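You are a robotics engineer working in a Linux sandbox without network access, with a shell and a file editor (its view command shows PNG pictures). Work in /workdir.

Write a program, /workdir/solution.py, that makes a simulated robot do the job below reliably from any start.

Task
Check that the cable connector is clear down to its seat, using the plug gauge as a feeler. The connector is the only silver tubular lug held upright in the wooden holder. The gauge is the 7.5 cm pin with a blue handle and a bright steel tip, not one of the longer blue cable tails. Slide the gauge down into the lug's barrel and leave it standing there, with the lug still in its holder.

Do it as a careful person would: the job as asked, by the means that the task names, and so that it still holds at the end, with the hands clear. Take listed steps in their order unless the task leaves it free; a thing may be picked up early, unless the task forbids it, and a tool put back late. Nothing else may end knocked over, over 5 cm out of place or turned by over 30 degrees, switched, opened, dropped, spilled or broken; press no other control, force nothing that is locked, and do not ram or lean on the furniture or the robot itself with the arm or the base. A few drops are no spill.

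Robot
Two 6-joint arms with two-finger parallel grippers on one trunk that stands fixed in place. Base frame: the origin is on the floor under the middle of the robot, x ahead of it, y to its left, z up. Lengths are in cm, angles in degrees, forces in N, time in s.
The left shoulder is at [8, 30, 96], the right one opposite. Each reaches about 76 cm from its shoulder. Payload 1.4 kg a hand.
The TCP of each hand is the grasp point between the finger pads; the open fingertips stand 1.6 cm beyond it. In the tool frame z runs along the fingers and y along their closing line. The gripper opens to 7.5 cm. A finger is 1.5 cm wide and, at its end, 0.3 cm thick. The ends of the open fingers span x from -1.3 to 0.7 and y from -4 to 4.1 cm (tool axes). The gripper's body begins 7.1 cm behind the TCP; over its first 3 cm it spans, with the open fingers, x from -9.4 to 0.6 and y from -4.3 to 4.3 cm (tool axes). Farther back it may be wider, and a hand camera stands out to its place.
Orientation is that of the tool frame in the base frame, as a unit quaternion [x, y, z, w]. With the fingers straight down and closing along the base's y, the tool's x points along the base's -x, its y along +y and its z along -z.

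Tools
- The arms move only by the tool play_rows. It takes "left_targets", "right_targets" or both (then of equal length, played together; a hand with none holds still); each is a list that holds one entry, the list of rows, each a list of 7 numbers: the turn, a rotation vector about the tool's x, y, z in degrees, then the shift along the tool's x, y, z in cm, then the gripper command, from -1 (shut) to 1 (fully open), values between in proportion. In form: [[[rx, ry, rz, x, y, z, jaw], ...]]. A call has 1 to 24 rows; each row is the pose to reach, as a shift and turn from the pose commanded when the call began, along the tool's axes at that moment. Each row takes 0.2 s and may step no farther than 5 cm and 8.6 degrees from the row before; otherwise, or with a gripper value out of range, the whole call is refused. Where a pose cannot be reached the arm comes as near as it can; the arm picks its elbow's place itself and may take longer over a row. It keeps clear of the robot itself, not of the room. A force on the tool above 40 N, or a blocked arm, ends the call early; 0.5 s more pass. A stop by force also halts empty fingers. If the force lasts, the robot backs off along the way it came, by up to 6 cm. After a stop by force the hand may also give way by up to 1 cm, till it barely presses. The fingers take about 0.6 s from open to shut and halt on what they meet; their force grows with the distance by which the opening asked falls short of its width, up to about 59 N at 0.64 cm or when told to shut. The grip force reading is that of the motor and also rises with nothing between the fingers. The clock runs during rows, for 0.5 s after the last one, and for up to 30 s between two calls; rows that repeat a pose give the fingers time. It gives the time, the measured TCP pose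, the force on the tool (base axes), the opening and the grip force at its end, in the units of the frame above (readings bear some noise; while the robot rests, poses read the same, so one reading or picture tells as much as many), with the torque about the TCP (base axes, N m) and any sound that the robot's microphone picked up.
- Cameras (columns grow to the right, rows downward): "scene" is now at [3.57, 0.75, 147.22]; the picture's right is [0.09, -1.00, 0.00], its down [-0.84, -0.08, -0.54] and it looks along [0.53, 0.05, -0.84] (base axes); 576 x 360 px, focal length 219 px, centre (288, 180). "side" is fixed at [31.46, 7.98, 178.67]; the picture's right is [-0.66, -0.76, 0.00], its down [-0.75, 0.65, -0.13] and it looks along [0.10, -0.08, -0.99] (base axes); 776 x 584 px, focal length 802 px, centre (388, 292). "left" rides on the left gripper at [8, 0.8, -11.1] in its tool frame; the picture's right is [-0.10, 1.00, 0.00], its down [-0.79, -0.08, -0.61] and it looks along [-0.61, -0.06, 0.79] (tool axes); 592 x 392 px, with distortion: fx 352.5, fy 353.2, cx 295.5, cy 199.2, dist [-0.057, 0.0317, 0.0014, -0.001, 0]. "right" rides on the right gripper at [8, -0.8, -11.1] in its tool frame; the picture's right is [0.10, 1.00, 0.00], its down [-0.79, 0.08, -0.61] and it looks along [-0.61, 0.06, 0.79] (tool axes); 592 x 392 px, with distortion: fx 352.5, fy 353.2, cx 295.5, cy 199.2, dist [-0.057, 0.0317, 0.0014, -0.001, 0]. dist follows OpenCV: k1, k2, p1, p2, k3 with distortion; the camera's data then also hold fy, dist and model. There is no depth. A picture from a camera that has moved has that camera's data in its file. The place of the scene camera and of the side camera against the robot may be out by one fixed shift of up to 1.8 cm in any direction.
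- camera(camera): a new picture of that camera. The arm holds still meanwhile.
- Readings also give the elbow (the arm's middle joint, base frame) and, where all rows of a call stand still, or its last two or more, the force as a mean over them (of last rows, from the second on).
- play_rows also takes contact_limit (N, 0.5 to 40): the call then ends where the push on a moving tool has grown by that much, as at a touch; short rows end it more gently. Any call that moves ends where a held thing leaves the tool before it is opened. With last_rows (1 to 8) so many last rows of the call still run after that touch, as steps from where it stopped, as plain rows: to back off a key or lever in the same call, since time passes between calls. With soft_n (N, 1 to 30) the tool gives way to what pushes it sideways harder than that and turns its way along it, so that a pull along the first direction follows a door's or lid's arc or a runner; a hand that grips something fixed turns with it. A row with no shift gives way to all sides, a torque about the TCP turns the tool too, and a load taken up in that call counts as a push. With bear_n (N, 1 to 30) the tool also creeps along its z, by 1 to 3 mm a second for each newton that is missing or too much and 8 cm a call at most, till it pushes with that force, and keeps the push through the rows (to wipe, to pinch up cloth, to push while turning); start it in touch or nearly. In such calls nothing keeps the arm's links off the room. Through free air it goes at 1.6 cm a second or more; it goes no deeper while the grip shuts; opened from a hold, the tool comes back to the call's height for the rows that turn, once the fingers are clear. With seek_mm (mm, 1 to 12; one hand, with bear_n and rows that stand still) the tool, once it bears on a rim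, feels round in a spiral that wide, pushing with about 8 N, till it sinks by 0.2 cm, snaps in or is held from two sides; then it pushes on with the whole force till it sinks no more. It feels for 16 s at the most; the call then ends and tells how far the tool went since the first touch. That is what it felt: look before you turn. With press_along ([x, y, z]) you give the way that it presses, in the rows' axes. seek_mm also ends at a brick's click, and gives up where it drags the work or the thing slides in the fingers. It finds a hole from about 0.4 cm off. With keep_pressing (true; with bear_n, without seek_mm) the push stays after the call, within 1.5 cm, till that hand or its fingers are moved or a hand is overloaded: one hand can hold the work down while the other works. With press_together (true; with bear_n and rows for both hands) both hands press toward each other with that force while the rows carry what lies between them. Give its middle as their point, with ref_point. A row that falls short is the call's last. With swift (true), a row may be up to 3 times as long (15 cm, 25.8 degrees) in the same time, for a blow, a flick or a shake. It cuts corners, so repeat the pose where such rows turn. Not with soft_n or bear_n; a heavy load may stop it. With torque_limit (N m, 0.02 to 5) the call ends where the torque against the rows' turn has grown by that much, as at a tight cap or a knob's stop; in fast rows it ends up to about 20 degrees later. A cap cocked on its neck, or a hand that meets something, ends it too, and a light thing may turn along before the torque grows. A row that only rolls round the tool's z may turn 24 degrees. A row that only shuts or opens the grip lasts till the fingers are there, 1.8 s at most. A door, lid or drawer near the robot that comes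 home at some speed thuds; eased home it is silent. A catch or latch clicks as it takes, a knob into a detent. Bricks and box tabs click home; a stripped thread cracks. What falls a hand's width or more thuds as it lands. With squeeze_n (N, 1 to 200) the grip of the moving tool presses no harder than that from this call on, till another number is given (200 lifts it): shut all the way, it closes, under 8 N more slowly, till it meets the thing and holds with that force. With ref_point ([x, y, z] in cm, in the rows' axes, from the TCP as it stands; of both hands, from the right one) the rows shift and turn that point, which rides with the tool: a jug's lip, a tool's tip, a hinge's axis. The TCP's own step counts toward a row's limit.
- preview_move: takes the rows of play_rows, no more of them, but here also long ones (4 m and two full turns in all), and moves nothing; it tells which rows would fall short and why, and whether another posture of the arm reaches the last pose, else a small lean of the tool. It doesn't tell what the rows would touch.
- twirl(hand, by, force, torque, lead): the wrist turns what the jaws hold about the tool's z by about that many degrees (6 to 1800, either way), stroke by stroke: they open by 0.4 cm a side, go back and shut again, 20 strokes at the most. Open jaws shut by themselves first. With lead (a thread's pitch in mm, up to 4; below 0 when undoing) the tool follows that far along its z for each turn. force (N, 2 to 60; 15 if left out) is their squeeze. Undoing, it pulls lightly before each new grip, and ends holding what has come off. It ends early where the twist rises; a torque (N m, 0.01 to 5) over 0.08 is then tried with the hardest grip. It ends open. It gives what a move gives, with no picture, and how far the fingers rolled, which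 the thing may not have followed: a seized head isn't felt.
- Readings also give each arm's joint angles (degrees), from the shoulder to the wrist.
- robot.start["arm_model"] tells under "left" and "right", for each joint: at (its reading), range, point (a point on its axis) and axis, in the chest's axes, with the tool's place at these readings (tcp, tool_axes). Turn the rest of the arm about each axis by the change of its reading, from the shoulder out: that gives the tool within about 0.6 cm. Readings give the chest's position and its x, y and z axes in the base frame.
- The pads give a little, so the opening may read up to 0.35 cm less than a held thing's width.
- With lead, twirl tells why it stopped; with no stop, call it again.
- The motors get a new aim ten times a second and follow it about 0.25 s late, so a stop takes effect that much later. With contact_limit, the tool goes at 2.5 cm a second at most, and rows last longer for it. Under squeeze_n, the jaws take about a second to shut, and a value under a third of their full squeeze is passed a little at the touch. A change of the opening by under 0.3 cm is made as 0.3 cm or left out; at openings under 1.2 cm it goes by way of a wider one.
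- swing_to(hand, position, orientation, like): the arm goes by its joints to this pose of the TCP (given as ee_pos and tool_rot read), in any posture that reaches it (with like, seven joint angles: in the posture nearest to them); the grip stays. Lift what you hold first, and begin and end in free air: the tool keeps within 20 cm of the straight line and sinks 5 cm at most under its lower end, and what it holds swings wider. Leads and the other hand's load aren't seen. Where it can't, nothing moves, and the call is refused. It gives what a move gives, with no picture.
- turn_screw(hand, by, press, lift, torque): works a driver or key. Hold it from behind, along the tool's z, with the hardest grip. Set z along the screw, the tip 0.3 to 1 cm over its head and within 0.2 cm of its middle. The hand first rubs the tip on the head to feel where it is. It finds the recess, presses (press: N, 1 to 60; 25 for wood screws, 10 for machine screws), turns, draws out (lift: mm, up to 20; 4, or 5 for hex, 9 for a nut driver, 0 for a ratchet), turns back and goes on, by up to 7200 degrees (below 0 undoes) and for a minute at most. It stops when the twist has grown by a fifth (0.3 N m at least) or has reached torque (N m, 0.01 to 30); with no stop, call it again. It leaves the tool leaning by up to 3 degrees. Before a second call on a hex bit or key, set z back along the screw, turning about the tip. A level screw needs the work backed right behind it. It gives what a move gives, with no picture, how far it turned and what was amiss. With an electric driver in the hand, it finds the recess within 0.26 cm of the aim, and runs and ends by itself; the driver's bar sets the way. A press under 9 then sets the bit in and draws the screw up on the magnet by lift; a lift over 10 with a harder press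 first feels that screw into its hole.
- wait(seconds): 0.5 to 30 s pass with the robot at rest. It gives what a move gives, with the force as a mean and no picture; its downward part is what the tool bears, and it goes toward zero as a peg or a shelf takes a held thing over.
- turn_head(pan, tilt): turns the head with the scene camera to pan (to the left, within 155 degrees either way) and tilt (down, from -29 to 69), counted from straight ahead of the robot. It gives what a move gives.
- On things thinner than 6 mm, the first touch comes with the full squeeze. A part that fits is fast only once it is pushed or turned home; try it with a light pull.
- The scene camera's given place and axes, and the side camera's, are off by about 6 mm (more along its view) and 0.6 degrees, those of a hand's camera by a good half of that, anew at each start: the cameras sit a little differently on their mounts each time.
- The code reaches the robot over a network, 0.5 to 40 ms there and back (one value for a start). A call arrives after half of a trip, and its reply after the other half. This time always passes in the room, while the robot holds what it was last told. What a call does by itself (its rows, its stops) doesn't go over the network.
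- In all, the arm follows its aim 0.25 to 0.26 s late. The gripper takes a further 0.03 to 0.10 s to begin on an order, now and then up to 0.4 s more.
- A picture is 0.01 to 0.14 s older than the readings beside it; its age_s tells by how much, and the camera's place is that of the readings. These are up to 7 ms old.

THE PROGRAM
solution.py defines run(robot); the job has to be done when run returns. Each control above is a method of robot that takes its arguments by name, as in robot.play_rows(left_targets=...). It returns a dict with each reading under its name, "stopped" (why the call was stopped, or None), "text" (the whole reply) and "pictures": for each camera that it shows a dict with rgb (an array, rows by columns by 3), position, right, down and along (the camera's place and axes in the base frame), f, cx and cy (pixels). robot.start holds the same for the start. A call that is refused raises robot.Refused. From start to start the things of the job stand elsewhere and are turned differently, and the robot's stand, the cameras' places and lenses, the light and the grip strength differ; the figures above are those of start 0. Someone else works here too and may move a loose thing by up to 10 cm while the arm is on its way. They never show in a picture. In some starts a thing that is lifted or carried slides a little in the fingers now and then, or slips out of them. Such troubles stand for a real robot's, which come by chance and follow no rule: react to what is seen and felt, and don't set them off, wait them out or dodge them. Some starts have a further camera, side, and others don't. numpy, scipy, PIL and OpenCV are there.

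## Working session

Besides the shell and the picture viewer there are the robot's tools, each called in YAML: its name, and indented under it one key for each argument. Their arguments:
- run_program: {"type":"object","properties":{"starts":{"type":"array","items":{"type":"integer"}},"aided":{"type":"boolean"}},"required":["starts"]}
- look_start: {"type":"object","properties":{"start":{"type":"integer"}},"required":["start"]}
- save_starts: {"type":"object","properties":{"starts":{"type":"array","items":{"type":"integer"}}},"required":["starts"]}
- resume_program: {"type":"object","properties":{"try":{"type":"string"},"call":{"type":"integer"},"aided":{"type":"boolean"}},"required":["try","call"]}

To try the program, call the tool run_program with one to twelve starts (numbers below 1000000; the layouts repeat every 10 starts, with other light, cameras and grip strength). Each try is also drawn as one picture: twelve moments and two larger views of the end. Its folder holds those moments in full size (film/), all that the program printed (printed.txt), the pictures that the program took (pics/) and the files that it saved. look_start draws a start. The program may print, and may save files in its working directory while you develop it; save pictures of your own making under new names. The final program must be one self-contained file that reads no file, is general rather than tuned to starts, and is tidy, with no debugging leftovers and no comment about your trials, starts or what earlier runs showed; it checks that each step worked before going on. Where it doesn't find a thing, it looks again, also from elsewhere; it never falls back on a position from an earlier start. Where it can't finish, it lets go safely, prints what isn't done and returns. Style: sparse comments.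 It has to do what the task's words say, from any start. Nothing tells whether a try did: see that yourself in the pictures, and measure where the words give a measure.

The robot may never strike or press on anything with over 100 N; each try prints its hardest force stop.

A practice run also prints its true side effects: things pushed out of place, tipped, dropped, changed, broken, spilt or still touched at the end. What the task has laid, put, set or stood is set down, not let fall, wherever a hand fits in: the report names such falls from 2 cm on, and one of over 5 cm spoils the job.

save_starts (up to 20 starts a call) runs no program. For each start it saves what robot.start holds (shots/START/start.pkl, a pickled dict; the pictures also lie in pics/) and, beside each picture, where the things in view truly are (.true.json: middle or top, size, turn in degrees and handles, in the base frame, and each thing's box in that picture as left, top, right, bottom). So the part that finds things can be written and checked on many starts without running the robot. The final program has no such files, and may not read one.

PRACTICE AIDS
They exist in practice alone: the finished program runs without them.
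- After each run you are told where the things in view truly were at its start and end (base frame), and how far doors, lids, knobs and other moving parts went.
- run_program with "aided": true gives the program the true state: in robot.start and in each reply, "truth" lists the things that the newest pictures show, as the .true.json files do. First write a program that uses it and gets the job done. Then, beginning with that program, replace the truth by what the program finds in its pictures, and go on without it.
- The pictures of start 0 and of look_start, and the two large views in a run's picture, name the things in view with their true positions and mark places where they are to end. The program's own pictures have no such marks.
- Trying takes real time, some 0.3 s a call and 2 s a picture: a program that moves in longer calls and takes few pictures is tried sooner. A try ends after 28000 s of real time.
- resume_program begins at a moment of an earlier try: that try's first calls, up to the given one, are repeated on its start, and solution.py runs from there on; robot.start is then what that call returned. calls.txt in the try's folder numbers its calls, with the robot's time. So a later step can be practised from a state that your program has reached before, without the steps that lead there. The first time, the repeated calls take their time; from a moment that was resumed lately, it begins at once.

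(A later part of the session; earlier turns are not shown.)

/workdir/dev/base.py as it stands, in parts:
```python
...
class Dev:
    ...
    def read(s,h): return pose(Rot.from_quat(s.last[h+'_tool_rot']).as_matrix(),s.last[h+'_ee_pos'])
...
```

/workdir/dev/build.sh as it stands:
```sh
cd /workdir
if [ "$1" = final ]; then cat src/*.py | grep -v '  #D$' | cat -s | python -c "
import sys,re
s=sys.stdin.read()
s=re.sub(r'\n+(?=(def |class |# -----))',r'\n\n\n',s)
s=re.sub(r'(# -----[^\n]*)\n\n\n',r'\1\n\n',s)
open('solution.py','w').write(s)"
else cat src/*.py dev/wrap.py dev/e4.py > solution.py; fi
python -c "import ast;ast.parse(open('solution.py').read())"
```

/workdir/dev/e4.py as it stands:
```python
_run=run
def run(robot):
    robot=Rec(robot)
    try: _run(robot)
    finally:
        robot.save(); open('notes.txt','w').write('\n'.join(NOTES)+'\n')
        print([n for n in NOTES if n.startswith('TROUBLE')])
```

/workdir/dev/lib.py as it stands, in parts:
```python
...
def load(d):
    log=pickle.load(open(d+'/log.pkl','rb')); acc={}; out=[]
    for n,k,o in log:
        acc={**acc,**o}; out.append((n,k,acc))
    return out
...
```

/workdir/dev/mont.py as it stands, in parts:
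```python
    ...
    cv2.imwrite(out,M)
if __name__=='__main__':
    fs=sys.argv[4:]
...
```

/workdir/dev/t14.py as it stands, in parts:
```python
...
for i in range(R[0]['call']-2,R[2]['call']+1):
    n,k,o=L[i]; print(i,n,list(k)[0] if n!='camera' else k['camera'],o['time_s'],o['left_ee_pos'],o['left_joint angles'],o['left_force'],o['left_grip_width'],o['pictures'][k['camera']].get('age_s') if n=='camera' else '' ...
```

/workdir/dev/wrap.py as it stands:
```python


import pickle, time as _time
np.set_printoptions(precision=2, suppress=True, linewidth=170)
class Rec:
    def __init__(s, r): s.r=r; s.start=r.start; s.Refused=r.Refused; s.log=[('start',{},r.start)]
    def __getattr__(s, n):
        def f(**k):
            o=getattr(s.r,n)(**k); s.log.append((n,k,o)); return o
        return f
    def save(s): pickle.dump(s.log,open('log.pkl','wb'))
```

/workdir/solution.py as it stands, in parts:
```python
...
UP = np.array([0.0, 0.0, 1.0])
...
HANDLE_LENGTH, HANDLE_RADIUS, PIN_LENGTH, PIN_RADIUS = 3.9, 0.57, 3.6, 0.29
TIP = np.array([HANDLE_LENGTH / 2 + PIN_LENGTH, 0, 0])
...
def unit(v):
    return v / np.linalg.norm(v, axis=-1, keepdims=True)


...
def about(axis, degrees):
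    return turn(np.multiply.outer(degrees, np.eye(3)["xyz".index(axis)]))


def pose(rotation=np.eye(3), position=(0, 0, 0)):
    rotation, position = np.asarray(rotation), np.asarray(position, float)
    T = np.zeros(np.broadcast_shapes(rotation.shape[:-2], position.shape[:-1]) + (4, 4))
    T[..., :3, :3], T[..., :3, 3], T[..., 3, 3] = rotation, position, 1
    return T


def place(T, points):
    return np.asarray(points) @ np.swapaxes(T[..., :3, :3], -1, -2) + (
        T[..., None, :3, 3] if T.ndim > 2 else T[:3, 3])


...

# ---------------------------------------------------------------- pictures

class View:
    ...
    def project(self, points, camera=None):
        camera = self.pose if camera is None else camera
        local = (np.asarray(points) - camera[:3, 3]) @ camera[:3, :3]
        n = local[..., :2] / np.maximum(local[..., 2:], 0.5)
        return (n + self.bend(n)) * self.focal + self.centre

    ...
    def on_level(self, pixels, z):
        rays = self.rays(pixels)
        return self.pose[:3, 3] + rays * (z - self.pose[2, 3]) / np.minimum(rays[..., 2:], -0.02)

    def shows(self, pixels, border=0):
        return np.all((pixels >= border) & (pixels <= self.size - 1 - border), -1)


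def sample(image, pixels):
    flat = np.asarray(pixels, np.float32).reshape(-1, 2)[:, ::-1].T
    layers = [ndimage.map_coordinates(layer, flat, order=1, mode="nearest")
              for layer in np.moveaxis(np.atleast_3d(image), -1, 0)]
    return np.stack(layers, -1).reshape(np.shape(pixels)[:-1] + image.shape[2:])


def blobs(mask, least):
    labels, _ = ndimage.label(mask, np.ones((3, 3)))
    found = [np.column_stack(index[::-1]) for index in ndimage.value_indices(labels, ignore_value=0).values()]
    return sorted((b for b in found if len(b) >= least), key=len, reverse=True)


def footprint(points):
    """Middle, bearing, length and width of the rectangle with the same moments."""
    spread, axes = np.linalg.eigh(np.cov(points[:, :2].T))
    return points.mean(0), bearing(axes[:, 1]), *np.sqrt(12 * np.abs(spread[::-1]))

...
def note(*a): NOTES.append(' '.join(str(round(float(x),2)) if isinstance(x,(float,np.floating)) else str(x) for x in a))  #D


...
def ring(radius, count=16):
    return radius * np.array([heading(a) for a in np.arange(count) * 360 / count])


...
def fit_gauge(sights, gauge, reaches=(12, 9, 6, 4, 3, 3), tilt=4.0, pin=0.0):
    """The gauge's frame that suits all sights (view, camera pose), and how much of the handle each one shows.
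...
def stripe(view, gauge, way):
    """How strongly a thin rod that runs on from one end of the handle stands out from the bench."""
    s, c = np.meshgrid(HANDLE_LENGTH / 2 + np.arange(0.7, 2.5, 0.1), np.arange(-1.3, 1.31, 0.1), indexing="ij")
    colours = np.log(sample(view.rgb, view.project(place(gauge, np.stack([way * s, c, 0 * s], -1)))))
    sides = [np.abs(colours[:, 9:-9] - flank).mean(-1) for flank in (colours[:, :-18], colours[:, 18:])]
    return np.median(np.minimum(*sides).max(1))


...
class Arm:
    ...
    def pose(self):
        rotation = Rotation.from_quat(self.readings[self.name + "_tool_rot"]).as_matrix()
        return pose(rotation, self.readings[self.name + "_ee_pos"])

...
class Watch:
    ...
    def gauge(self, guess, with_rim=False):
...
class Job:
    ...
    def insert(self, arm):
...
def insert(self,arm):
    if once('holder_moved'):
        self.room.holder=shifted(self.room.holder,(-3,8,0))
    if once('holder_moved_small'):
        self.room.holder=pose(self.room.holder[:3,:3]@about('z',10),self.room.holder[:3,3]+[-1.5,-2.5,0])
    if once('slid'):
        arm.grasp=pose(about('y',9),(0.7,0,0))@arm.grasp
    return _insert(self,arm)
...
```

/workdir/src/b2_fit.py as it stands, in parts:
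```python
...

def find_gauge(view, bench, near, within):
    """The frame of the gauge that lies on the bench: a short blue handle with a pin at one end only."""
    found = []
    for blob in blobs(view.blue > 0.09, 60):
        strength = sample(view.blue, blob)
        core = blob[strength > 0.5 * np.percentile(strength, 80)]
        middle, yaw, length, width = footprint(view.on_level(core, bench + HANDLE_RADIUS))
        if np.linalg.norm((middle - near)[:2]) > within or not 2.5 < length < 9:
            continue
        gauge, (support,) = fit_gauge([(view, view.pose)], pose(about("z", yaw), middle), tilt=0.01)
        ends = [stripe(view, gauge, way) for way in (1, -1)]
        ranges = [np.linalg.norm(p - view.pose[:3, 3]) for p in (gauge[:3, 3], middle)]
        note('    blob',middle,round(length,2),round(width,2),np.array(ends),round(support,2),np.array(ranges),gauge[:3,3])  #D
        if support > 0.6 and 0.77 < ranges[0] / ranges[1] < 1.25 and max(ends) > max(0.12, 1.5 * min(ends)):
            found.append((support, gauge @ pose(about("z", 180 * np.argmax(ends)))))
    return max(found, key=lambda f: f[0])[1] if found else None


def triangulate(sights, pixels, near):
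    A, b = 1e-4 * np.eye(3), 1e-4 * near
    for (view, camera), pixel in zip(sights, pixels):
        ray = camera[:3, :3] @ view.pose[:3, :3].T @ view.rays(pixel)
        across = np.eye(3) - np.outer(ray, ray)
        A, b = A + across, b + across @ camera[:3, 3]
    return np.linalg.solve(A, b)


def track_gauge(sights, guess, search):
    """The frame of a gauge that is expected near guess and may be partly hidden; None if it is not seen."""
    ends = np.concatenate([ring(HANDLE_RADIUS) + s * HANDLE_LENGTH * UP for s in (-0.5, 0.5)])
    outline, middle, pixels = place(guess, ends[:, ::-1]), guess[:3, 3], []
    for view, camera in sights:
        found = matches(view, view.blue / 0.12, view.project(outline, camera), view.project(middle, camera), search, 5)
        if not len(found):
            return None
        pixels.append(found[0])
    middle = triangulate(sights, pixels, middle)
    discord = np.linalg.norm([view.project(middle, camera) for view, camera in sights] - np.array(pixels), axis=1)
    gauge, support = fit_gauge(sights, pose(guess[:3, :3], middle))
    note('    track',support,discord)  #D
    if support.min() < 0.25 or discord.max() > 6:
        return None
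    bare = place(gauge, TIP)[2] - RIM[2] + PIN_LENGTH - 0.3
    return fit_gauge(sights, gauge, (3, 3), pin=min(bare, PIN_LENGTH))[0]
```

View /workdir/runs/013_start8/film.png

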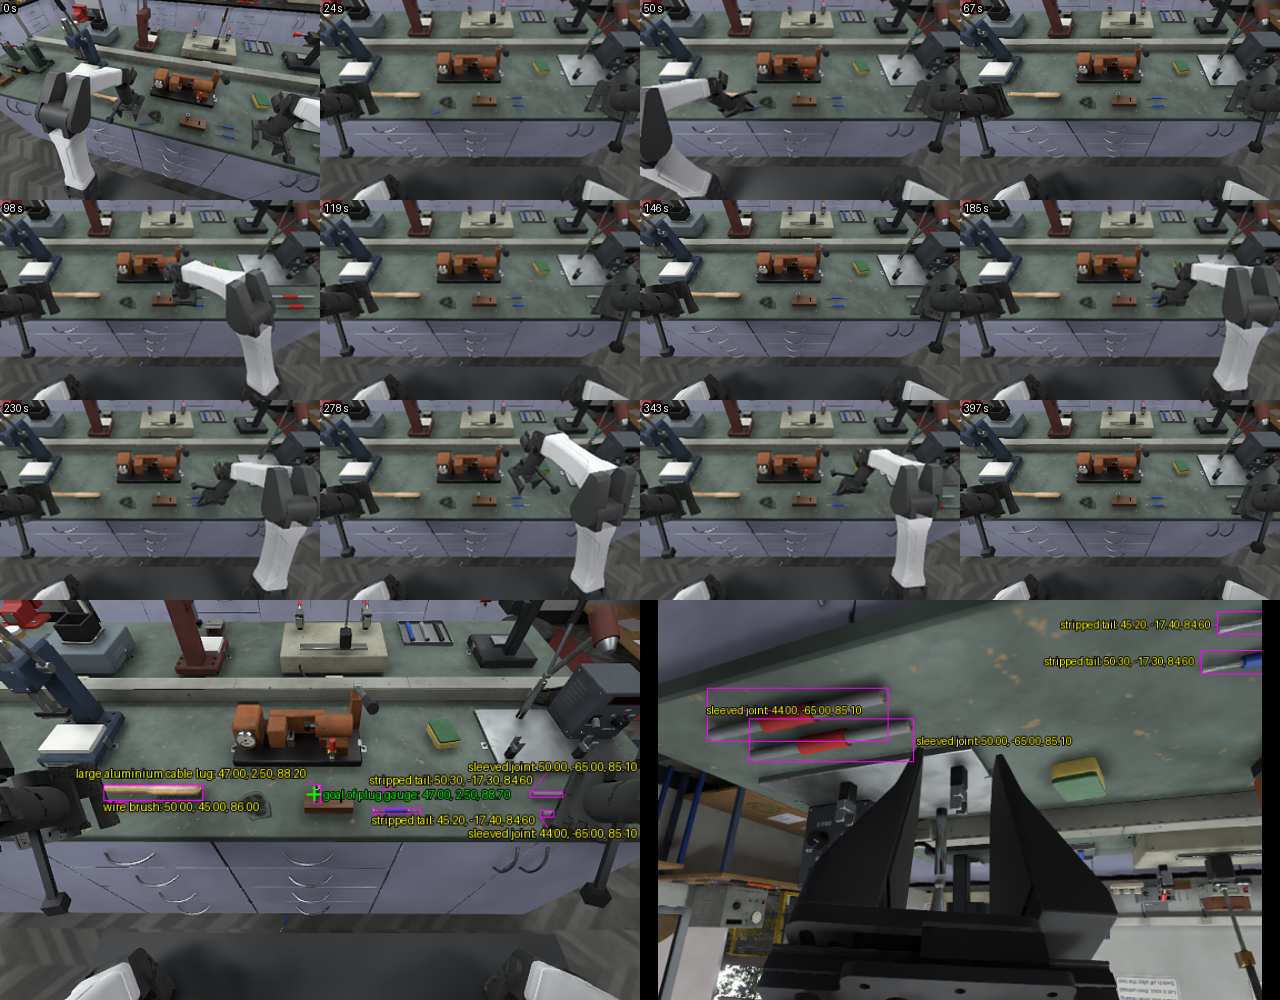

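```bash
cd /workdir; cat > dev/t17.py <<'E'
import glob,re,numpy as np
rows=[]
for f in glob.glob('/workdir/runs/0[01][0-9]_start*/notes.txt'):
    if int(f.split('/')[-2][:3])<9: continue
    for n in open(f):
        if n.startswith('    blob'):
            v=[float(x) for x in re.findall(r'-?\d+\.?\d*',n)]
            rows.append((f.split('/')[-2],v))
G=[];T=[]
for r,v in rows:
    x,y,z,L,W,e1,e2,sup,r0,r1=v[:10]
    tail = r=='013_start8' and y<-10
    (T if tail else G).append((L,W,min(e1,e2),max(e1,e2),max(e1,e2)/max(min(e1,e2),.01),sup,r0/r1,L/(r1/r0),r))
for nm,A in (('other',G),('tail',T)):
    a=np.array([g[:-1] for g in A]); print(nm,len(a))
    for q in (0,1,5,50,95,99,100): print(q,np.round(np.percentile(a,q,axis=0),2))
for g in G:
    if g[0]>4.6 or g[2]>0.15 or g[3]<0.25 or g[5]<0.8: print(np.round(g[:-1],2),g[-1])
E
python dev/t17.py
```

```text
other 192
0 [3.79 0.99 0.01 0.19 1.   0.74 0.93 3.68]
1 [3.8  1.02 0.01 0.3  1.02 0.75 0.93 3.98]
5 [3.88 1.05 0.02 0.42 1.06 0.75 0.94 4.06]
50 [4.3  1.18 0.08 0.65 6.94 0.92 0.99 4.36]
95 [ 6.17  2.09  0.55  0.96 34.    0.97  1.07  5.98]
99 [ 6.35  2.5   0.57  1.01 55.98  0.97  1.08  6.08]
100 [ 6.65  2.53  0.58  1.02 81.    0.98  1.09  6.56]
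tail 59
0 [4.04 0.8  0.03 0.34 1.12 0.57 0.91 3.8 ]
1 [4.17 0.99 0.03 0.35 1.13 0.7  0.91 4.19]
5 [4.33 1.13 0.03 0.4  1.2  0.81 0.94 4.48]
50 [5.53 1.2  0.37 0.58 1.58 0.86 0.99 5.42]
95 [ 5.57  1.41  0.54  0.86 21.68  0.91  1.04  5.68]
99 [ 5.58  1.51  0.69  0.89 25.26  0.91  1.09  5.79]
100 [ 5.59  1.57  0.75  0.92 27.    0.92  1.1   5.8 ]
[4.16 1.1  0.35 0.65 1.86 0.96 0.99 4.11] 009_start32
[ 4.84  1.27  0.05  0.91 18.2   0.91  0.96  4.64] 009_start36
[ 4.84  1.22  0.06  0.96 16.    0.91  0.95  4.6 ] 009_start36
[5.46 1.26 0.13 0.41 3.15 0.88 0.97 5.31] 010_start10939
[4.33 1.08 0.25 0.74 2.96 0.95 1.05 4.53] 009_start37
[4.31 1.05 0.21 0.84 4.   0.96 1.05 4.54] 009_start37
[ 4.67  1.25  0.04  0.86 21.5   0.89  0.99  4.61] 010_start7606
[ 4.69  1.18  0.05  0.98 19.6   0.91  0.97  4.55] 010_start7606
[4.39 1.12 0.04 0.19 4.75 0.95 1.   4.41] 013_start3
[4.46 1.13 0.23 0.81 3.52 0.97 1.01 4.49] 013_start7
[3.86 1.19 0.56 0.67 1.2  0.81 0.95 3.68] 013_start7
[4.48 1.13 0.26 0.82 3.15 0.96 1.01 4.52] 013_start7
[4.52 1.09 0.25 0.92 3.68 0.96 1.01 4.55] 013_start7
[4.2  1.12 0.28 0.61 2.18 0.95 0.99 4.16] 013_start7
[4.19 1.1  0.26 0.52 2.   0.95 0.99 4.13] 013_start7
[4.63e+00 1.48e+00 2.00e-02 6.80e-01 3.40e+01 9.10e-01 1.02e+00 4.70e+00] 009_start39
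[5.71 1.32 0.21 0.48 2.29 0.88 0.95 5.43] 009_start39
[4.61e+00 1.50e+00 2.00e-02 6.60e-01 3.30e+01 8.90e-01 1.01e+00 4.68e+00] 013_start9
[5.7  1.33 0.19 0.45 2.37 0.87 0.94 5.37] 013_start9
[5.9  1.83 0.45 0.51 1.13 0.87 0.98 5.76] 013_start9
[6.03 2.18 0.52 0.52 1.   0.86 0.98 5.92] 013_start9
[6.01 1.74 0.43 0.45 1.05 0.84 0.98 5.88] 013_start9
[6.08 2.04 0.5  0.6  1.2  0.82 0.98 5.96] 013_start9
[6.17 1.99 0.55 0.59 1.07 0.75 0.94 5.78] 013_start9
[6.32 2.5  0.56 0.6  1.07 0.75 0.96 6.08] 013_start9
[5.99 1.64 0.55 0.65 1.18 0.84 0.96 5.77] 013_start9
[6.11 2.03 0.48 0.81 1.69 0.84 0.97 5.91] 013_start9
[6.09 1.93 0.47 0.61 1.3  0.75 0.94 5.72] 013_start9
[6.26 2.36 0.55 0.62 1.13 0.75 0.97 6.04] 013_start9
[5.98 1.63 0.57 0.63 1.11 0.84 0.97 5.78] 013_start9
[6.12 2.02 0.46 0.49 1.07 0.84 0.95 5.81] 013_start9
[5.98 1.89 0.47 0.51 1.09 0.85 0.97 5.82] 013_start9
[6.1  2.26 0.53 0.54 1.02 0.85 0.98 5.98] 013_start9
[6.02 1.75 0.41 0.45 1.1  0.85 0.98 5.88] 013_start9
[6.08 2.04 0.55 0.62 1.13 0.84 0.98 5.96] 013_start9
[5.96 1.72 0.47 0.49 1.04 0.85 0.98 5.83] 013_start9
[6.04 1.97 0.45 0.57 1.27 0.85 0.97 5.88] 013_start9
[6.65 1.87 0.22 0.46 2.09 0.85 0.99 6.56] 013_start9
[6.16 1.28 0.58 0.87 1.5  0.85 0.96 5.9 ] 013_start9
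[6.25 1.28 0.53 0.81 1.53 0.82 0.96 6.01] 013_start9
[6.48 1.57 0.36 0.59 1.64 0.82 0.94 6.09] 013_start9
[6.08 1.92 0.48 0.62 1.29 0.76 0.94 5.71] 013_start9
[6.22 2.37 0.55 0.62 1.13 0.75 0.96 6.  ] 013_start9
[6.02 1.63 0.56 0.67 1.2  0.84 0.97 5.82] 013_start9
[6.11 2.01 0.45 0.78 1.73 0.84 0.97 5.92] 013_start9
[6.09 1.92 0.5  0.6  1.2  0.75 0.94 5.74] 013_start9
[6.2  2.36 0.57 0.63 1.11 0.74 0.97 5.99] 013_start9
[5.99 1.64 0.56 0.64 1.14 0.84 0.96 5.77] 013_start9
[6.11 2.02 0.49 0.79 1.61 0.83 0.97 5.93] 013_start9
[5.9  1.82 0.47 0.51 1.09 0.86 0.98 5.76] 013_start9
[6.01 2.16 0.51 0.53 1.04 0.85 0.98 5.91] 013_start9
[6.03 1.76 0.44 0.44 1.   0.83 0.98 5.89] 013_start9
[6.11 2.04 0.53 0.56 1.06 0.83 0.98 5.98] 013_start9
[6.16 2.   0.56 0.58 1.04 0.74 0.94 5.77] 013_start9
[6.31 2.53 0.54 0.71 1.31 0.75 0.96 6.06] 013_start9
[6.01 1.63 0.57 0.64 1.12 0.84 0.96 5.78] 013_start9
[6.11 2.01 0.46 0.79 1.72 0.84 0.97 5.91] 013_start9
[5.88 1.82 0.49 0.52 1.06 0.86 0.98 5.75] 013_start9
[6.02 2.15 0.42 0.49 1.17 0.86 0.98 5.92] 013_start9
[6.01 1.75 0.46 0.47 1.02 0.84 0.98 5.87] 013_start9
[6.07 2.05 0.53 0.57 1.08 0.83 0.98 5.95] 013_start9
[6.18 2.01 0.54 0.58 1.07 0.75 0.94 5.79] 013_start9
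[6.34 2.52 0.57 0.69 1.21 0.75 0.96 6.08] 013_start9
[6.01 1.64 0.55 0.64 1.16 0.84 0.96 5.78] 013_start9
[6.14 2.02 0.46 0.78 1.7  0.83 0.97 5.95] 013_start9
[4.12 1.11 0.33 0.92 2.79 0.94 0.99 4.09] 013_start2
[4.11 1.1  0.31 0.91 2.94 0.96 1.   4.1 ] 013_start2
[4.24 1.08 0.23 0.69 3.   0.97 1.05 4.46] 010_start123457
[4.24 1.04 0.23 0.87 3.78 0.96 1.07 4.53] 010_start123457
[3.96 1.11 0.31 0.65 2.1  0.92 1.05 4.14] 010_start123457
[4.55 1.18 0.23 0.82 3.57 0.91 0.97 4.41] 009_start30
[4.37 1.1  0.22 0.72 3.27 0.97 1.03 4.49] 010_start8717
[4.43 1.09 0.21 0.81 3.86 0.96 1.02 4.53] 010_start8717
[4.12 1.13 0.16 0.51 3.19 0.96 0.99 4.07] 010_start8717
[4.11 1.12 0.25 0.52 2.08 0.97 0.99 4.08] 010_start8717
[4.2  1.23 0.33 0.96 2.91 0.97 0.98 4.11] 013_start0
[4.5  1.16 0.25 0.98 3.92 0.93 0.98 4.41] 013_start0
[4.46 1.13 0.2  1.01 5.05 0.92 0.99 4.41] 013_start0
[4.23 1.45 0.21 0.38 1.81 0.97 1.   4.25] 010_start1040
[4.26 1.11 0.31 0.82 2.65 0.91 1.03 4.39] 010_start1040
[4.29 1.05 0.2  0.88 4.4  0.9  1.03 4.43] 010_start1040
[4.04 1.08 0.23 0.72 3.13 0.96 1.03 4.18] 010_start1040
```

```bash
cd /workdir; grep -v "sink\|settle\|holder support\|watch off" runs/013_start9/notes.txt | cut -c1-190 | head -32; echo; grep -v "sink\|settle\|holder support\|watch off" runs/013_start5/notes.txt | cut -c1-190 | head -32
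```

```text
  overview (array([62.69, -9.74, 84.  ]), np.float64(89.91484069824219)) [65.78  2.95 84.6 ] [ 66.18 -26.69  84.6 ] [ 61.1  -26.79  84.6 ]
   survey right [62.34 -6.91 84.77  0.9   0.14]
   survey left [61.97 -8.6  84.51  0.79  0.02]
   insertion left 10.23 -80.0 1.83 [-10.  60.] [26. 26.] [32. 32.] [2.26 2.17] [1.79 3.92]
   insertion right 9.23 50.0 1.83 [-60. -20.] [20. 26.] [29. 32.] [3.   2.26] [4.14 1.43]
    blob [65.54  3.76 84.57] 4.61 1.5 [0.66 0.02] 0.89 [26.2  25.83] [65.8   3.62 84.35]
  gauge [65.52  4.27 84.58] -179.26 {'left': np.float64(-3.58), 'right': np.float64(-3.06)}
    blob [65.99  4.05 84.57] 5.7 1.33 [0.45 0.19] 0.87 [15.89 16.87] [65.13  4.18 85.01]
   hover sees [65.13  4.18 85.01] -178.25 tool [64.14  4.42 88.73]
   width 0.92 z 86.47
   set down [58.96 24.78 84.57] -90.0 1.46 [ 1.22 -4.64  0.95 -7.42  0.29] 6.5 152
FAULT drop_end
TROUBLE the gauge has left the fingers
  overview (array([62.17, -7.72, 84.  ]), np.float64(89.90858459472656)) [ 60.54 -24.79  84.6 ] [ 65.58 -24.74  84.6 ]
   survey right [62.29 -6.96 84.74  1.7   0.16]
   survey left [61.93 -8.62 84.28  1.44  0.01]
   insertion left 10.24 -80.0 1.83 [-10.  60.] [26. 26.] [32. 32.] [2.26 2.23] [1.79 3.92]
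   insertion right 9.23 50.0 1.83 [-60. -20.] [20. 26.] [29. 32.] [3.   2.26] [4.14 1.43]
    blob [ 62.28 -24.34  84.57] 5.9 1.83 [0.51 0.45] 0.87 [25.82 26.44] [ 61.73 -23.55  85.05]
    blob [ 68.14 -24.21  84.57] 6.03 2.18 [0.52 0.52] 0.86 [30.48 31.04] [ 67.59 -23.3   84.94]
    blob [ 62.41 -24.78  84.57] 6.01 1.74 [0.45 0.43] 0.84 [25.89 26.48] [ 61.85 -25.47  85.13]
    blob [ 68.24 -24.86  84.57] 6.08 2.04 [0.5 0.6] 0.82 [30.25 30.84] [ 67.92 -23.86  84.81]
    blob [ 62.71 -24.6   84.57] 6.17 1.99 [0.59 0.55] 0.75 [21.03 22.43] [ 61.62 -24.6   85.47]
    blob [ 68.9  -24.5   84.57] 6.32 2.5 [0.56 0.6 ] 0.75 [26.42 27.48] [ 67.99 -24.48  85.13]
    blob [ 61.92 -24.48  84.57] 5.99 1.64 [0.55 0.65] 0.84 [22.24 23.07] [ 61.22 -24.37  85.36]
    blob [ 67.72 -24.08  84.57] 6.11 2.03 [0.81 0.48] 0.84 [26.03 26.9 ] [ 66.81 -23.8   85.28]
  gauge [ 66.16 -24.3   84.58] 92.22 {'left': np.float64(-2.0)}
TROUBLE the gauge lies where no hand can take it
  overview (array([62.12, -7.82, 84.  ]), np.float64(89.90858459472656)) [ 65.54 -24.8   84.6 ] [ 60.49 -24.8   84.6 ]
   survey right [62.26 -6.88 84.78  1.64  0.18]
   survey left [61.9  -8.63 84.3   1.41  0.02]
   insertion left 10.24 -80.0 1.83 [-10.  60.] [26. 26.] [32. 32.] [2.26 2.27] [1.79 3.92]

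  overview (array([ 53.94, -13.64,  84.  ]), np.float64(86.79518127441406)) [45.28 -1.29 84.6 ] [ 56.99 -30.7   84.6 ] [ 51.98 -30.72  84.6 ]
   survey right [ 53.23 -16.75  84.45   1.55   0.65]
   survey left [ 53.67 -16.84  83.35   1.53   0.01]
   insertion left 8.5 -70.0 1.31 [ 0. 70.] [26. 26.] [32. 32.] [2.26 3.  ] [0.34 3.92]
   insertion right 7.24 80.0 0.84 [-80. -10.] [20. 20.] [32. 29.] [2.54 2.94] [6.7  0.39]
    blob [45.42 -2.99 84.57] 4.25 1.41 [0.02 0.68] 0.93 [26.17 26.18] [45.41 -2.98 84.59]
  gauge [45.1  -3.71 84.59] -97.16 {'left': np.float64(1.01)}
    blob [44.2  -3.44 84.57] 3.8 1.03 [0.11 0.4 ] 0.96 [19.06 17.81] [44.24 -3.16 83.35]
   hover sees [44.24 -3.16 83.35] -94.27 tool [44.92 -3.25 88.91]
  gauge [44.24 -3.16 84.57] -94.27 {'left': np.float64(0.23)}
    blob [44.56 -2.84 84.57] 4.41 1.15 [0.02 0.72] 0.91 [17.54 17.63] [44.57 -2.87 84.66]
   hover sees [44.57 -2.87 84.66] -96.35 tool [44.3  -3.61 89.2 ]
   width 1.04 z 86.24
   set down [45.97 -1.41 84.57] -105.0 2.01 [ 2.4  -2.67  2.22 -4.92  1.49] 7.5 899
  gauge [45.97 -1.41 84.57] -105.0 {'left': np.float64(2.01)}
    blob [45.71 -2.01 84.57] 3.81 1.04 [0.06 0.68] 0.96 [18.97 17.73] [45.84 -1.75 83.37]
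   hover sees [45.84 -1.75 83.37] -103.32 tool [46.01 -1.2  89.02]
    blob [45.74 -2.18 84.57] 3.79 1.02 [0.04 0.62] 0.97 [17.61 16.22] [45.91 -1.83 83.23]
   hover sees [45.91 -1.83 83.23] -103.63 tool [45.67 -1.68 87.36]
   width 1.07 z 85.13
FAULT slid
   insertion left -inf
TROUBLE there is no room for the hand at the lug
  overview (array([ 53.45, -16.8 ,  84.  ]), np.float64(89.8866958618164)) [46.35 -3.35 84.6 ] [ 56.5  -33.84  84.6 ] [ 51.49 -33.83  84.6 ]
   survey right [ 53.18 -16.18  84.41   1.5    0.71]
   survey left [ 54.61 -16.05  83.43   1.83   0.03]
   insertion left 8.6 -70.0 1.34 [ 0. 70.] [26. 26.] [32. 32.] [2.26 3.  ] [0.45 3.92]
   insertion right 7.28 80.0 0.84 [-80. -10.] [20. 20.] [32. 29.] [2.5  2.83] [6.7  0.69]
    blob [46.88 -1.74 84.57] 4.32 1.33 [0.01 0.76] 0.92 [25.7  25.56] [46.95 -1.67 84.46]
  gauge [46.87 -2.17 84.59] -105.78 {'left': np.float64(2.14)}
    blob [45.73 -2.17 84.57] 3.85 1.04 [0.04 0.63] 0.97 [18.72 17.51] [45.81 -1.83 83.41]
   hover sees [45.81 -1.83 83.41] -103.16 tool [46.87 -1.77 88.88]
```

View /workdir/runs/013_start9/film.png

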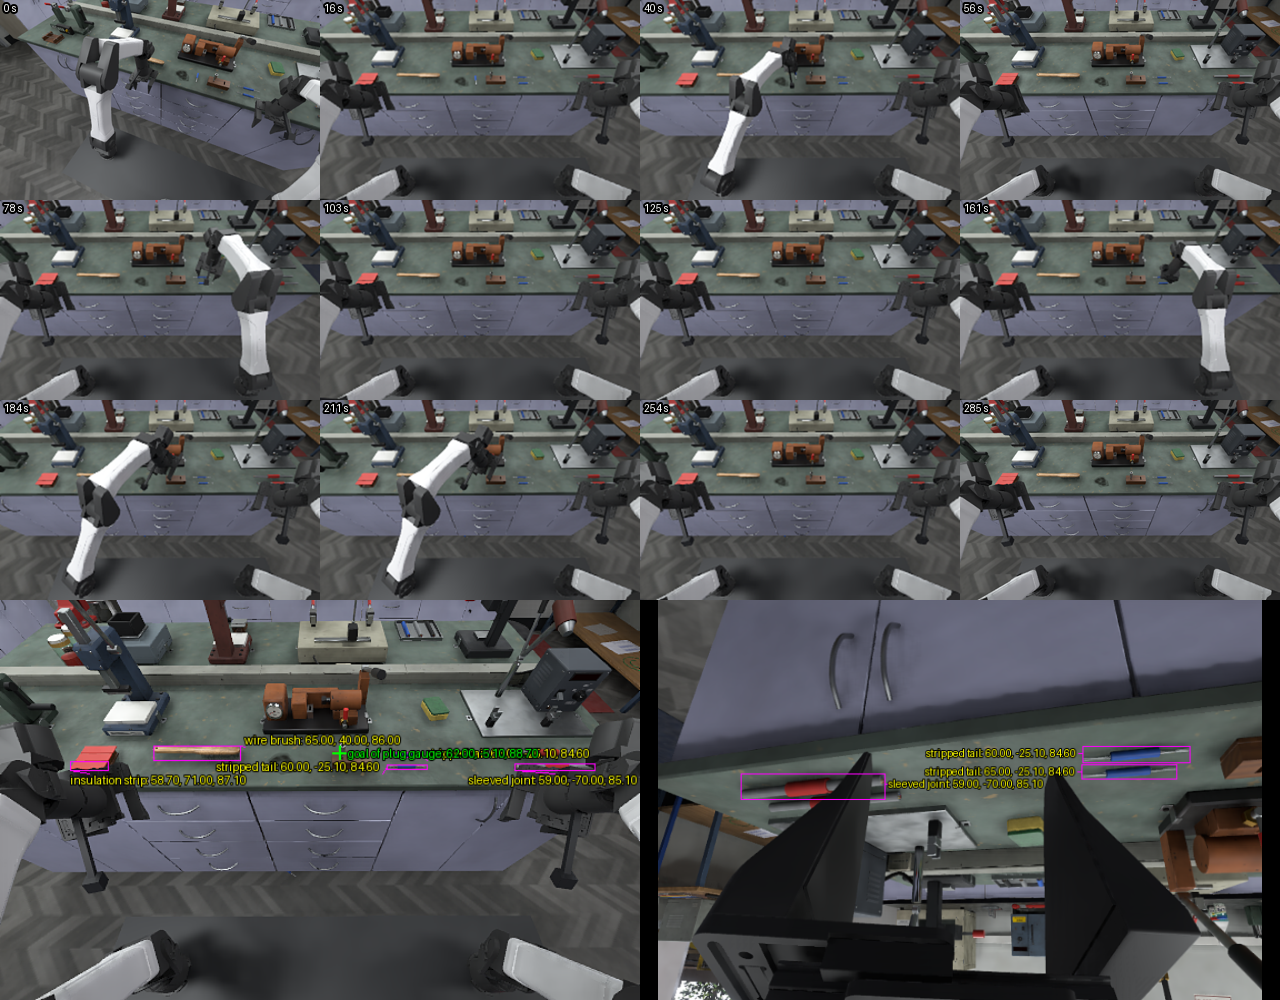

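```bash
cd /workdir; cat dev/lib.py; sh dev/build.sh; cat > dev/t18.py <<'E'
import sys,glob,pickle,re
sys.path.insert(0,'/workdir')
from solution import *
import solution as S
from multiprocessing import Pool
LUGS=np.array([(52,-2.4),(47,4.4),(47,7.5),(47,-26),(52,-16.4),(53.4,-13),(47,-14.8),(52.9,-8),(47,2.5),(62,-5.1)])
ENDS=np.concatenate([ring(HANDLE_RADIUS) + s * HANDLE_LENGTH * UP for s in (-0.5, 0.5)])[:, ::-1]
def one(d):
    lay=int(d.split('start')[-1])%10; lug=LUGS[lay]
    L=pickle.load(open(d+'/log.pkl','rb')); out=[]; R={}
    for i,(n,k,o) in enumerate(L):
        R.update({a:b for a,b in o.items() if 'width' in a})
        if n!='camera' or k['camera']=='scene': continue
        if min(R['left_grip_width'],R['right_grip_width'])<2: continue
        view=View(o['pictures'][k['camera']])
        for blob in blobs(view.blue>0.09,60):
            strength = sample(view.blue, blob)
            core = blob[strength > 0.5 * np.percentile(strength, 80)]
            middle, yaw, length, width = footprint(view.on_level(core, 84.57))
            if not(36<middle[0]<72 and -52<middle[1]<35 and 2.5<length<9): continue
            if np.linalg.norm(middle-view.pose[:3,3])>42: continue
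            gauge, (support,) = fit_gauge([(view, view.pose)], pose(about("z", yaw), middle), tilt=0.01)
            ends = [stripe(view, gauge, way) for way in (1, -1)]
            ranges = [np.linalg.norm(p - view.pose[:3, 3]) for p in (gauge[:3, 3], middle)]
            along = unit(np.subtract(*view.project(place(gauge, [TIP, -TIP]))))
            ex=np.ptp(core@along)/np.ptp(view.project(place(gauge,ENDS))@along)
            tail=middle[1]<lug[1]-12 and abs(middle[1]-lug[1]+20)<8
            shown=view.shows(view.project(place(gauge,[TIP*0.6,-TIP*0.6]))).all()
            out.append((d.split('/')[-1],i,tail,shown,length,min(ends),max(ends),support,ranges[0]/ranges[1],ex,ranges[1],*middle[:2]))
    return out
if __name__=='__main__':
    D=[d for r in ('009','010','013') for d in glob.glob(f'/workdir/runs/{r}_start*')]
    with Pool(6) as p: R=sum(p.map(one,D),[])
    pickle.dump(R,open('/workdir/data/blobs.pk','wb'))
E
nproc; time python dev/t18.py; python - <<'E'
import pickle,numpy as np
np.set_printoptions(precision=2,suppress=True,linewidth=170)
R=pickle.load(open('/workdir/data/blobs.pk','rb'))
for tail in (False,True):
    A=[r for r in R if r[2]==tail and r[3] and r[7]>0.6 and 0.77<r[8]<1.25]
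    a=np.array([r[4:11] for r in A]); print('tail',tail,len(A),'len min max sup range excess dist')
    for q in (0,1,5,50,95,99,100): print(q,np.percentile(a,q,axis=0))
    for r in A:
        if (r[9]>1.12 and not tail) or (tail and r[9]<1.22): print(r[:2],np.array(r[4:]))
E
```

```text
import glob,pickle,sys,json
for f in sorted(glob.glob('/workdir/src/*.py')): exec(compile(open(f).read(),f,'exec'))
sys.path.insert(0,'/workdir/dev'); from mont import mont
np.set_printoptions(precision=2, suppress=True, linewidth=170)
def truth(i):
    T={}
    for j in (i%10,i%10+10):
      for f in glob.glob(f'/workdir/shots/{j}/pics/*.true.json'):
        for o in json.load(open(f))['things']: T[o['name']]=o
    return T
def load(d):
    log=pickle.load(open(d+'/log.pkl','rb')); acc={}; out=[]
    for n,k,o in log:
        acc={**acc,**o}; out.append((n,k,acc))
    return out
def startno(d): return int(d.rstrip('/').split('start')[-1])
def true_holder(i):
    T=truth(i); c=T['lug holder']['centre']; return pose(about('z',90),(c[0],c[1],84))
def crop(v,centre,half,sc,layers=()):
    x0,y0=int(centre[0]-half[0]),int(centre[1]-half[1])
    im=np.clip(v.raw[...,::-1].astype(float)*1.4,0,255).astype(np.uint8)
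    M=np.array([[sc,0,-x0*sc+(sc-1)/2],[0,sc,-y0*sc+(sc-1)/2]],float)
    out=cv2.warpAffine(im,M,(int(2*half[0]*sc),int(2*half[1]*sc)),flags=cv2.INTER_CUBIC)
    for pts,col in layers:
        for p in np.reshape(pts,(-1,2)):
            q=M@[p[0],p[1],1]; cv2.circle(out,(int(q[0]*16),int(q[1]*16)),14,col,-1,cv2.LINE_AA,4)
    return np.ascontiguousarray(out[::-1,::-1])
def mkview(p):
    v=View(p); v.raw=p['rgb']; return v
def circle(c,r,n=24):
    a=np.linspace(0,2*np.pi,n,endpoint=False); return np.array(c)+r*np.stack([np.cos(a),np.sin(a),0*a],-1)
def toolpose(o,c): return pose(Rotation.from_quat(o[c+'_tool_rot']).as_matrix(),o[c+'_ee_pos'])
def aims(L,hand):
    """(aim, reading, reply) after each play_rows of that hand"""
    aim=toolpose(L[0][2],hand); out=[]
    for n,k,o in L:
        if n=='play_rows' and hand+'_targets' in k:
            r=np.array(k[hand+'_targets'][0][-1]); aim=aim@pose(turn(r[:3]),r[3:6])
            if o['stopped']: aim=toolpose(o,hand)
            out.append((aim,toolpose(o,hand),o))
    return out
note=print
2
tail False 169 len min max sup range excess dist
0 [ 2.74  0.01  0.19  0.64  0.92  0.72 15.73]
1 [ 3.48  0.01  0.25  0.77  0.93  0.77 15.79]
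5 [ 3.8   0.02  0.34  0.86  0.95  0.95 16.28]
50 [ 4.23  0.06  0.65  0.93  1.01  0.99 17.82]
95 [ 5.34  0.26  0.96  0.97  1.07  1.02 37.02]
99 [ 5.68  0.32  1.01  0.97  1.08  1.04 40.32]
100 [ 5.71  0.33  1.02  0.98  1.09  1.09 41.82]
tail True 184 len min max sup range excess dist
0 [ 3.82  0.03  0.19  0.61  0.91  0.74 16.07]
1 [ 4.23  0.03  0.24  0.74  0.92  0.88 16.19]
5 [ 4.68  0.04  0.31  0.75  0.94  0.95 17.3 ]
50 [ 5.57  0.39  0.57  0.85  0.98  1.29 28.98]
95 [ 6.4   0.63  0.81  0.93  1.03  1.49 41.12]
99 [ 6.74  0.69  0.87  0.94  1.07  1.54 41.61]
100 [ 6.92  0.75  0.92  0.97  1.08  1.55 41.95]
('009_start38', 8) [  4.86   0.27   0.43   0.91   0.99   0.95  36.73  47.78 -12.08]
('009_start32', 8) [  5.86   0.27   0.48   0.85   0.99   1.2   32.1   44.3  -11.9 ]
('009_start32', 8) [  5.68   0.24   0.46   0.85   0.98   1.2   34.55  49.19 -11.9 ]
('009_start32', 109) [  5.53   0.4    0.75   0.83   0.98   1.21  38.36  48.26 -13.42]
('009_start31', 8) [  6.09   0.23   0.43   0.86   0.98   1.16  41.42  48.2  -16.51]
('009_start35', 11) [  4.94   0.24   0.28   0.9    1.05   0.93  38.77  54.79 -27.82]
('009_start35', 11) [  5.02   0.3    0.4    0.87   1.04   0.88  37.5   50.42 -27.76]
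('009_start35', 106) [  4.81   0.21   0.46   0.91   0.96   1.02  36.34  49.95 -29.7 ]
('009_start35', 106) [  4.73   0.23   0.6    0.87   0.98   1.02  39.5   54.55 -29.89]
('010_start6595', 115) [  4.9    0.26   0.26   0.91   0.95   1.    38.37  49.33 -28.97]
('010_start6595', 115) [  4.74   0.23   0.35   0.92   0.98   1.02  41.13  53.95 -29.22]
('010_start4373', 8) [  5.58   0.34   0.57   0.83   0.99   1.21  32.4   44.33 -45.72]
('010_start654325', 11) [  4.9    0.29   0.29   0.92   1.06   0.93  36.13  50.25 -27.54]
('010_start654325', 11) [  4.84   0.15   0.19   0.92   1.06   0.93  37.6   54.63 -27.66]
('010_start654325', 90) [  4.99   0.31   0.36   0.94   1.07   0.94  36.41  50.28 -27.05]
('010_start654325', 90) [  4.82   0.16   0.21   0.91   1.06   0.93  37.76  54.59 -27.2 ]
('010_start654325', 160) [  4.78   0.23   0.47   0.84   0.96   1.    35.37  49.21 -29.05]
('010_start654325', 160) [  4.67   0.3    0.6    0.89   0.96   1.02  38.43  53.69 -29.27]
('010_start9828', 8) [  4.99   0.3    0.3    0.91   0.99   0.96  36.23  43.91 -13.56]
('010_start9828', 8) [  4.6    0.19   0.45   0.81   1.02   0.95  36.78  48.29 -12.85]
('010_start3262', 8) [  5.82   0.33   0.51   0.86   0.99   1.21  31.64  43.96 -12.27]
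('010_start3262', 8) [  5.72   0.25   0.49   0.82   0.99   1.19  33.95  48.79 -12.26]
('010_start3262', 16) [  6.73   0.35   0.48   0.97   0.92   1.03  40.57  48.81 -11.86]
('010_start3262', 107) [  5.48   0.38   0.79   0.84   0.97   1.18  38.25  47.48 -13.84]
('010_start123457', 105) [  5.51   0.27   0.51   0.84   0.99   1.15  39.78  49.03 -28.  ]
('010_start2151', 8) [  3.82   0.2    0.33   0.61   1.01   0.74  41.33  48.19 -14.77]
('010_start8717', 106) [  5.39   0.31   0.5    0.85   0.97   1.12  40.03  48.96 -27.57]
('013_start3', 8) [  5.45   0.25   0.48   0.83   0.99   1.19  34.33  49.57 -45.4 ]
('013_start3', 40) [  5.54   0.4    0.59   0.85   0.99   1.19  31.12  44.45 -44.93]
('013_start3', 40) [  5.49   0.23   0.5    0.85   0.98   1.19  34.57  49.81 -45.71]
('013_start8', 8) [  5.14   0.49   0.51   0.92   0.96   1.    39.2   43.07 -13.32]
('013_start8', 8) [  5.     0.26   0.51   0.93   0.97   0.98  40.05  47.44 -12.75]
('013_start8', 43) [  5.08   0.32   0.47   0.92   0.97   0.98  37.83  47.73 -12.91]
('013_start8', 51) [  5.15   0.33   0.53   0.83   1.     1.21  26.31  48.59 -14.74]
('013_start8', 57) [  5.55   0.58   0.71   0.83   0.97   1.22  17.94  44.94 -16.76]
('013_start8', 57) [  5.54   0.5    0.63   0.85   0.96   1.2   17.41  49.76 -16.49]
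('013_start8', 62) [  5.07   0.33   0.47   0.93   0.98   0.99  37.88  47.73 -12.89]
('013_start8', 69) [  5.55   0.39   0.6    0.86   0.98   1.21  16.29  49.36 -16.11]
('013_start8', 71) [  5.55   0.39   0.74   0.86   0.96   1.21  18.    44.9  -16.65]
('013_start8', 71) [  5.55   0.33   0.44   0.85   0.96   1.2   17.68  49.75 -16.37]
('013_start8', 73) [  4.6    0.03   0.72   0.91   0.97   1.14  18.01  49.79 -15.84]
('013_start8', 75) [  5.04   0.05   0.58   0.87   0.91   1.17  18.14  44.9  -16.41]
('013_start8', 77) [  4.04   0.04   0.64   0.82   0.94   0.98  17.81  49.72 -15.39]
('013_start8', 79) [  4.68   0.04   0.55   0.87   0.98   1.17  18.25  44.92 -16.22]
('013_start8', 81) [  4.48   0.03   0.7    0.91   1.     1.14  17.85  49.75 -15.62]
('013_start8', 86) [  5.05   0.26   0.4    0.94   0.98   0.98  37.81  47.71 -12.87]
('013_start8', 93) [  5.53   0.41   0.56   0.86   0.98   1.21  16.12  49.34 -16.1 ]
('013_start8', 95) [  4.89   0.04   0.55   0.92   0.92   1.13  18.24  49.79 -15.97]
('013_start8', 97) [  4.27   0.05   0.47   0.9    1.08   1.18  18.23  44.96 -16.18]
('013_start8', 150) [  5.13   0.27   0.43   0.93   0.98   0.99  37.92  47.71 -12.89]
('013_start8', 157) [  5.55   0.42   0.58   0.86   0.97   1.2   16.07  49.35 -16.11]
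('013_start8', 162) [  5.07   0.27   0.52   0.94   0.98   0.99  37.91  47.73 -12.89]
('013_start8', 169) [  5.54   0.39   0.61   0.85   0.98   1.21  16.21  49.37 -16.19]
('013_start8', 171) [  4.34   0.04   0.64   0.91   1.03   1.14  18.14  49.77 -15.73]
('013_start8', 173) [  4.68   0.04   0.53   0.89   0.98   1.18  18.42  45.22 -16.3 ]
('013_start8', 175) [  4.27   0.04   0.81   0.91   1.05   1.16  17.67  49.71 -15.52]
('013_start8', 230) [  5.05   0.3    0.44   0.93   0.98   0.98  37.9   47.89 -12.7 ]
('013_start8', 238) [  5.23   0.3    0.34   0.85   0.98   1.13  23.08  44.05 -14.33]
('013_start8', 238) [  4.99   0.32   0.52   0.86   0.94   1.05  25.2   48.35 -13.91]
('013_start2', 8) [  5.83   0.21   0.49   0.85   0.98   1.15  40.24  48.82 -11.79]
('013_start2', 16) [  6.92   0.29   0.3    0.93   0.98   0.96  41.29  44.21 -11.54]
('013_start2', 16) [  6.83   0.29   0.31   0.92   0.98   1.02  41.18  49.09 -11.4 ]
('013_start2', 19) [  6.47   0.11   0.29   0.86   1.03   0.87  41.57  44.2  -11.54]
('013_start2', 19) [  6.55   0.28   0.37   0.89   0.99   1.    41.34  49.09 -11.31]
('013_start2', 41) [  5.81   0.32   0.51   0.86   0.99   1.21  32.23  43.94 -11.89]
('013_start2', 41) [  5.71   0.25   0.44   0.83   0.99   1.2   34.57  48.75 -11.9 ]
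('013_start5', 94) [  4.9    0.28   0.3    0.92   1.     0.97  39.82  50.38 -29.1 ]
('013_start5', 94) [  4.89   0.2    0.25   0.93   1.     0.99  41.8   54.91 -29.22]
('013_start1', 89) [  6.09   0.23   0.8    0.89   0.98   1.13  40.37  43.75 -16.24]
('013_start0', 118) [  5.35   0.58   0.69   0.84   1.     1.22  35.59  52.7  -22.59]
real	0m9.491s
user	0m16.829s
sys	0m1.429s
```

```bash
cd /workdir; python - <<'E'
def sub(f,a,b):
    s=open(f).read(); assert s.count(a)==1,(f,a,s.count(a)); open(f,'w').write(s.replace(a,b))
s=open('src/b2_fit.py').read()
i=s.index('def find_gauge('); j=s.index('def triangulate(')
s=s[:i]+'''def handle_rims(gauge):
    ends = [ring(HANDLE_RADIUS) + way * HANDLE_LENGTH / 2 * UP for way in (1, -1)]
    return place(gauge, np.concatenate(ends)[:, ::-1])


def find_gauge(view, bench, near, within):
    """The frame of the lying gauge. A cable tail's blue is longer than the handle, and it has metal at both ends."""
    found = []
    for blob in blobs(view.blue > 0.09, 60):
        strength = sample(view.blue, blob)
        core = blob[strength > 0.5 * np.percentile(strength, 80)]
        middle, yaw, length, _ = footprint(view.on_level(core, bench + HANDLE_RADIUS))
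        away, distance = np.linalg.norm((middle - near)[:2]), np.linalg.norm(middle - view.pose[:3, 3])
        if away > within or distance > 36 or not 2.5 < length < 9:
            continue
        gauge, (support,) = fit_gauge([(view, view.pose)], pose(about("z", yaw), middle), tilt=0.01)
        ends = [stripe(view, gauge, way) for way in (1, -1)]
        beyond = view.project(place(gauge, [0.5 * TIP, -0.5 * TIP]))
        along = unit(beyond[0] - beyond[1])
        fits = support > 0.6 and 0.77 < np.linalg.norm(gauge[:3, 3] - view.pose[:3, 3]) / distance < 1.25
        short = np.ptp(core @ along) < 1.11 * np.ptp(view.project(handle_rims(gauge)) @ along)
        note('    blob',middle,round(length,2),round(_,2),np.array(ends),round(support,2),fits,short,gauge[:3,3])  #D
        if fits and short and view.shows(beyond).all() and max(ends) > max(0.12, 1.7 * min(ends)):
            found.append((away, gauge @ pose(about("z", 180 * np.argmax(ends)))))
    return min(found, key=lambda f: f[0])[1] if found else None


'''+s[j:]
open('src/b2_fit.py','w').write(s)
sub('src/b2_fit.py','''    ends = np.concatenate([ring(HANDLE_RADIUS) + s * HANDLE_LENGTH * UP for s in (-0.5, 0.5)])
    outline, middle, pixels = place(guess, ends[:, ::-1]), guess[:3, 3], []
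''','''    outline, middle, pixels = handle_rims(guess), guess[:3, 3], []
''')
E
sh dev/build.sh; cat > dev/t19.py <<'E'
import sys,glob,pickle,re
sys.path.insert(0,'/workdir')
from solution import *
R=pickle.load(open('/workdir/data/blobs.pk','rb'))
logs={}
n={}
for r in R:
    d,i,tail=r[:3]
    if d not in logs: logs={d:pickle.load(open(f'/workdir/runs/{d}/log.pkl','rb'))}
    _,k,o=logs[d][i]
    g=find_gauge(View(o['pictures'][k['camera']]),84,np.r_[r[-2:],84.57],1)
    key=(bool(tail),g is not None, r[10]<36); n[key]=n.get(key,0)+1
    if (tail and g is not None) or (not tail and g is None and r[10]<36): print(r[:4],np.array(r[4:]))
print(n)
E
python dev/t19.py
```

```text
('010_start654325', 160, np.True_, np.True_) [  4.78   0.23   0.47   0.84   0.96   1.    35.37  49.21 -29.05]
('010_start3262', 11, np.False_, np.True_) [ 3.76  0.31  0.34  0.95  1.06  1.03 34.08 53.51 16.06]
('013_start7', 15, np.False_, np.False_) [ 3.86  0.56  0.67  0.81  0.95  0.9  15.3  47.02 15.84]
('013_start8', 77, np.True_, np.True_) [  4.04   0.04   0.64   0.82   0.94   0.98  17.81  49.72 -15.39]
('013_start2', 8, np.False_, np.False_) [ 2.52  0.03  0.05  0.54  0.99  0.59 29.56 53.99 18.36]
('013_start2', 41, np.False_, np.False_) [ 3.89  0.    0.03  0.65  1.    0.84 30.44 50.87 22.29]
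{(True, False, np.False_): 69, (True, False, np.True_): 199, (False, True, np.True_): 155, (False, False, np.False_): 16, (True, True, np.True_): 2, (False, False, np.True_): 4}
```

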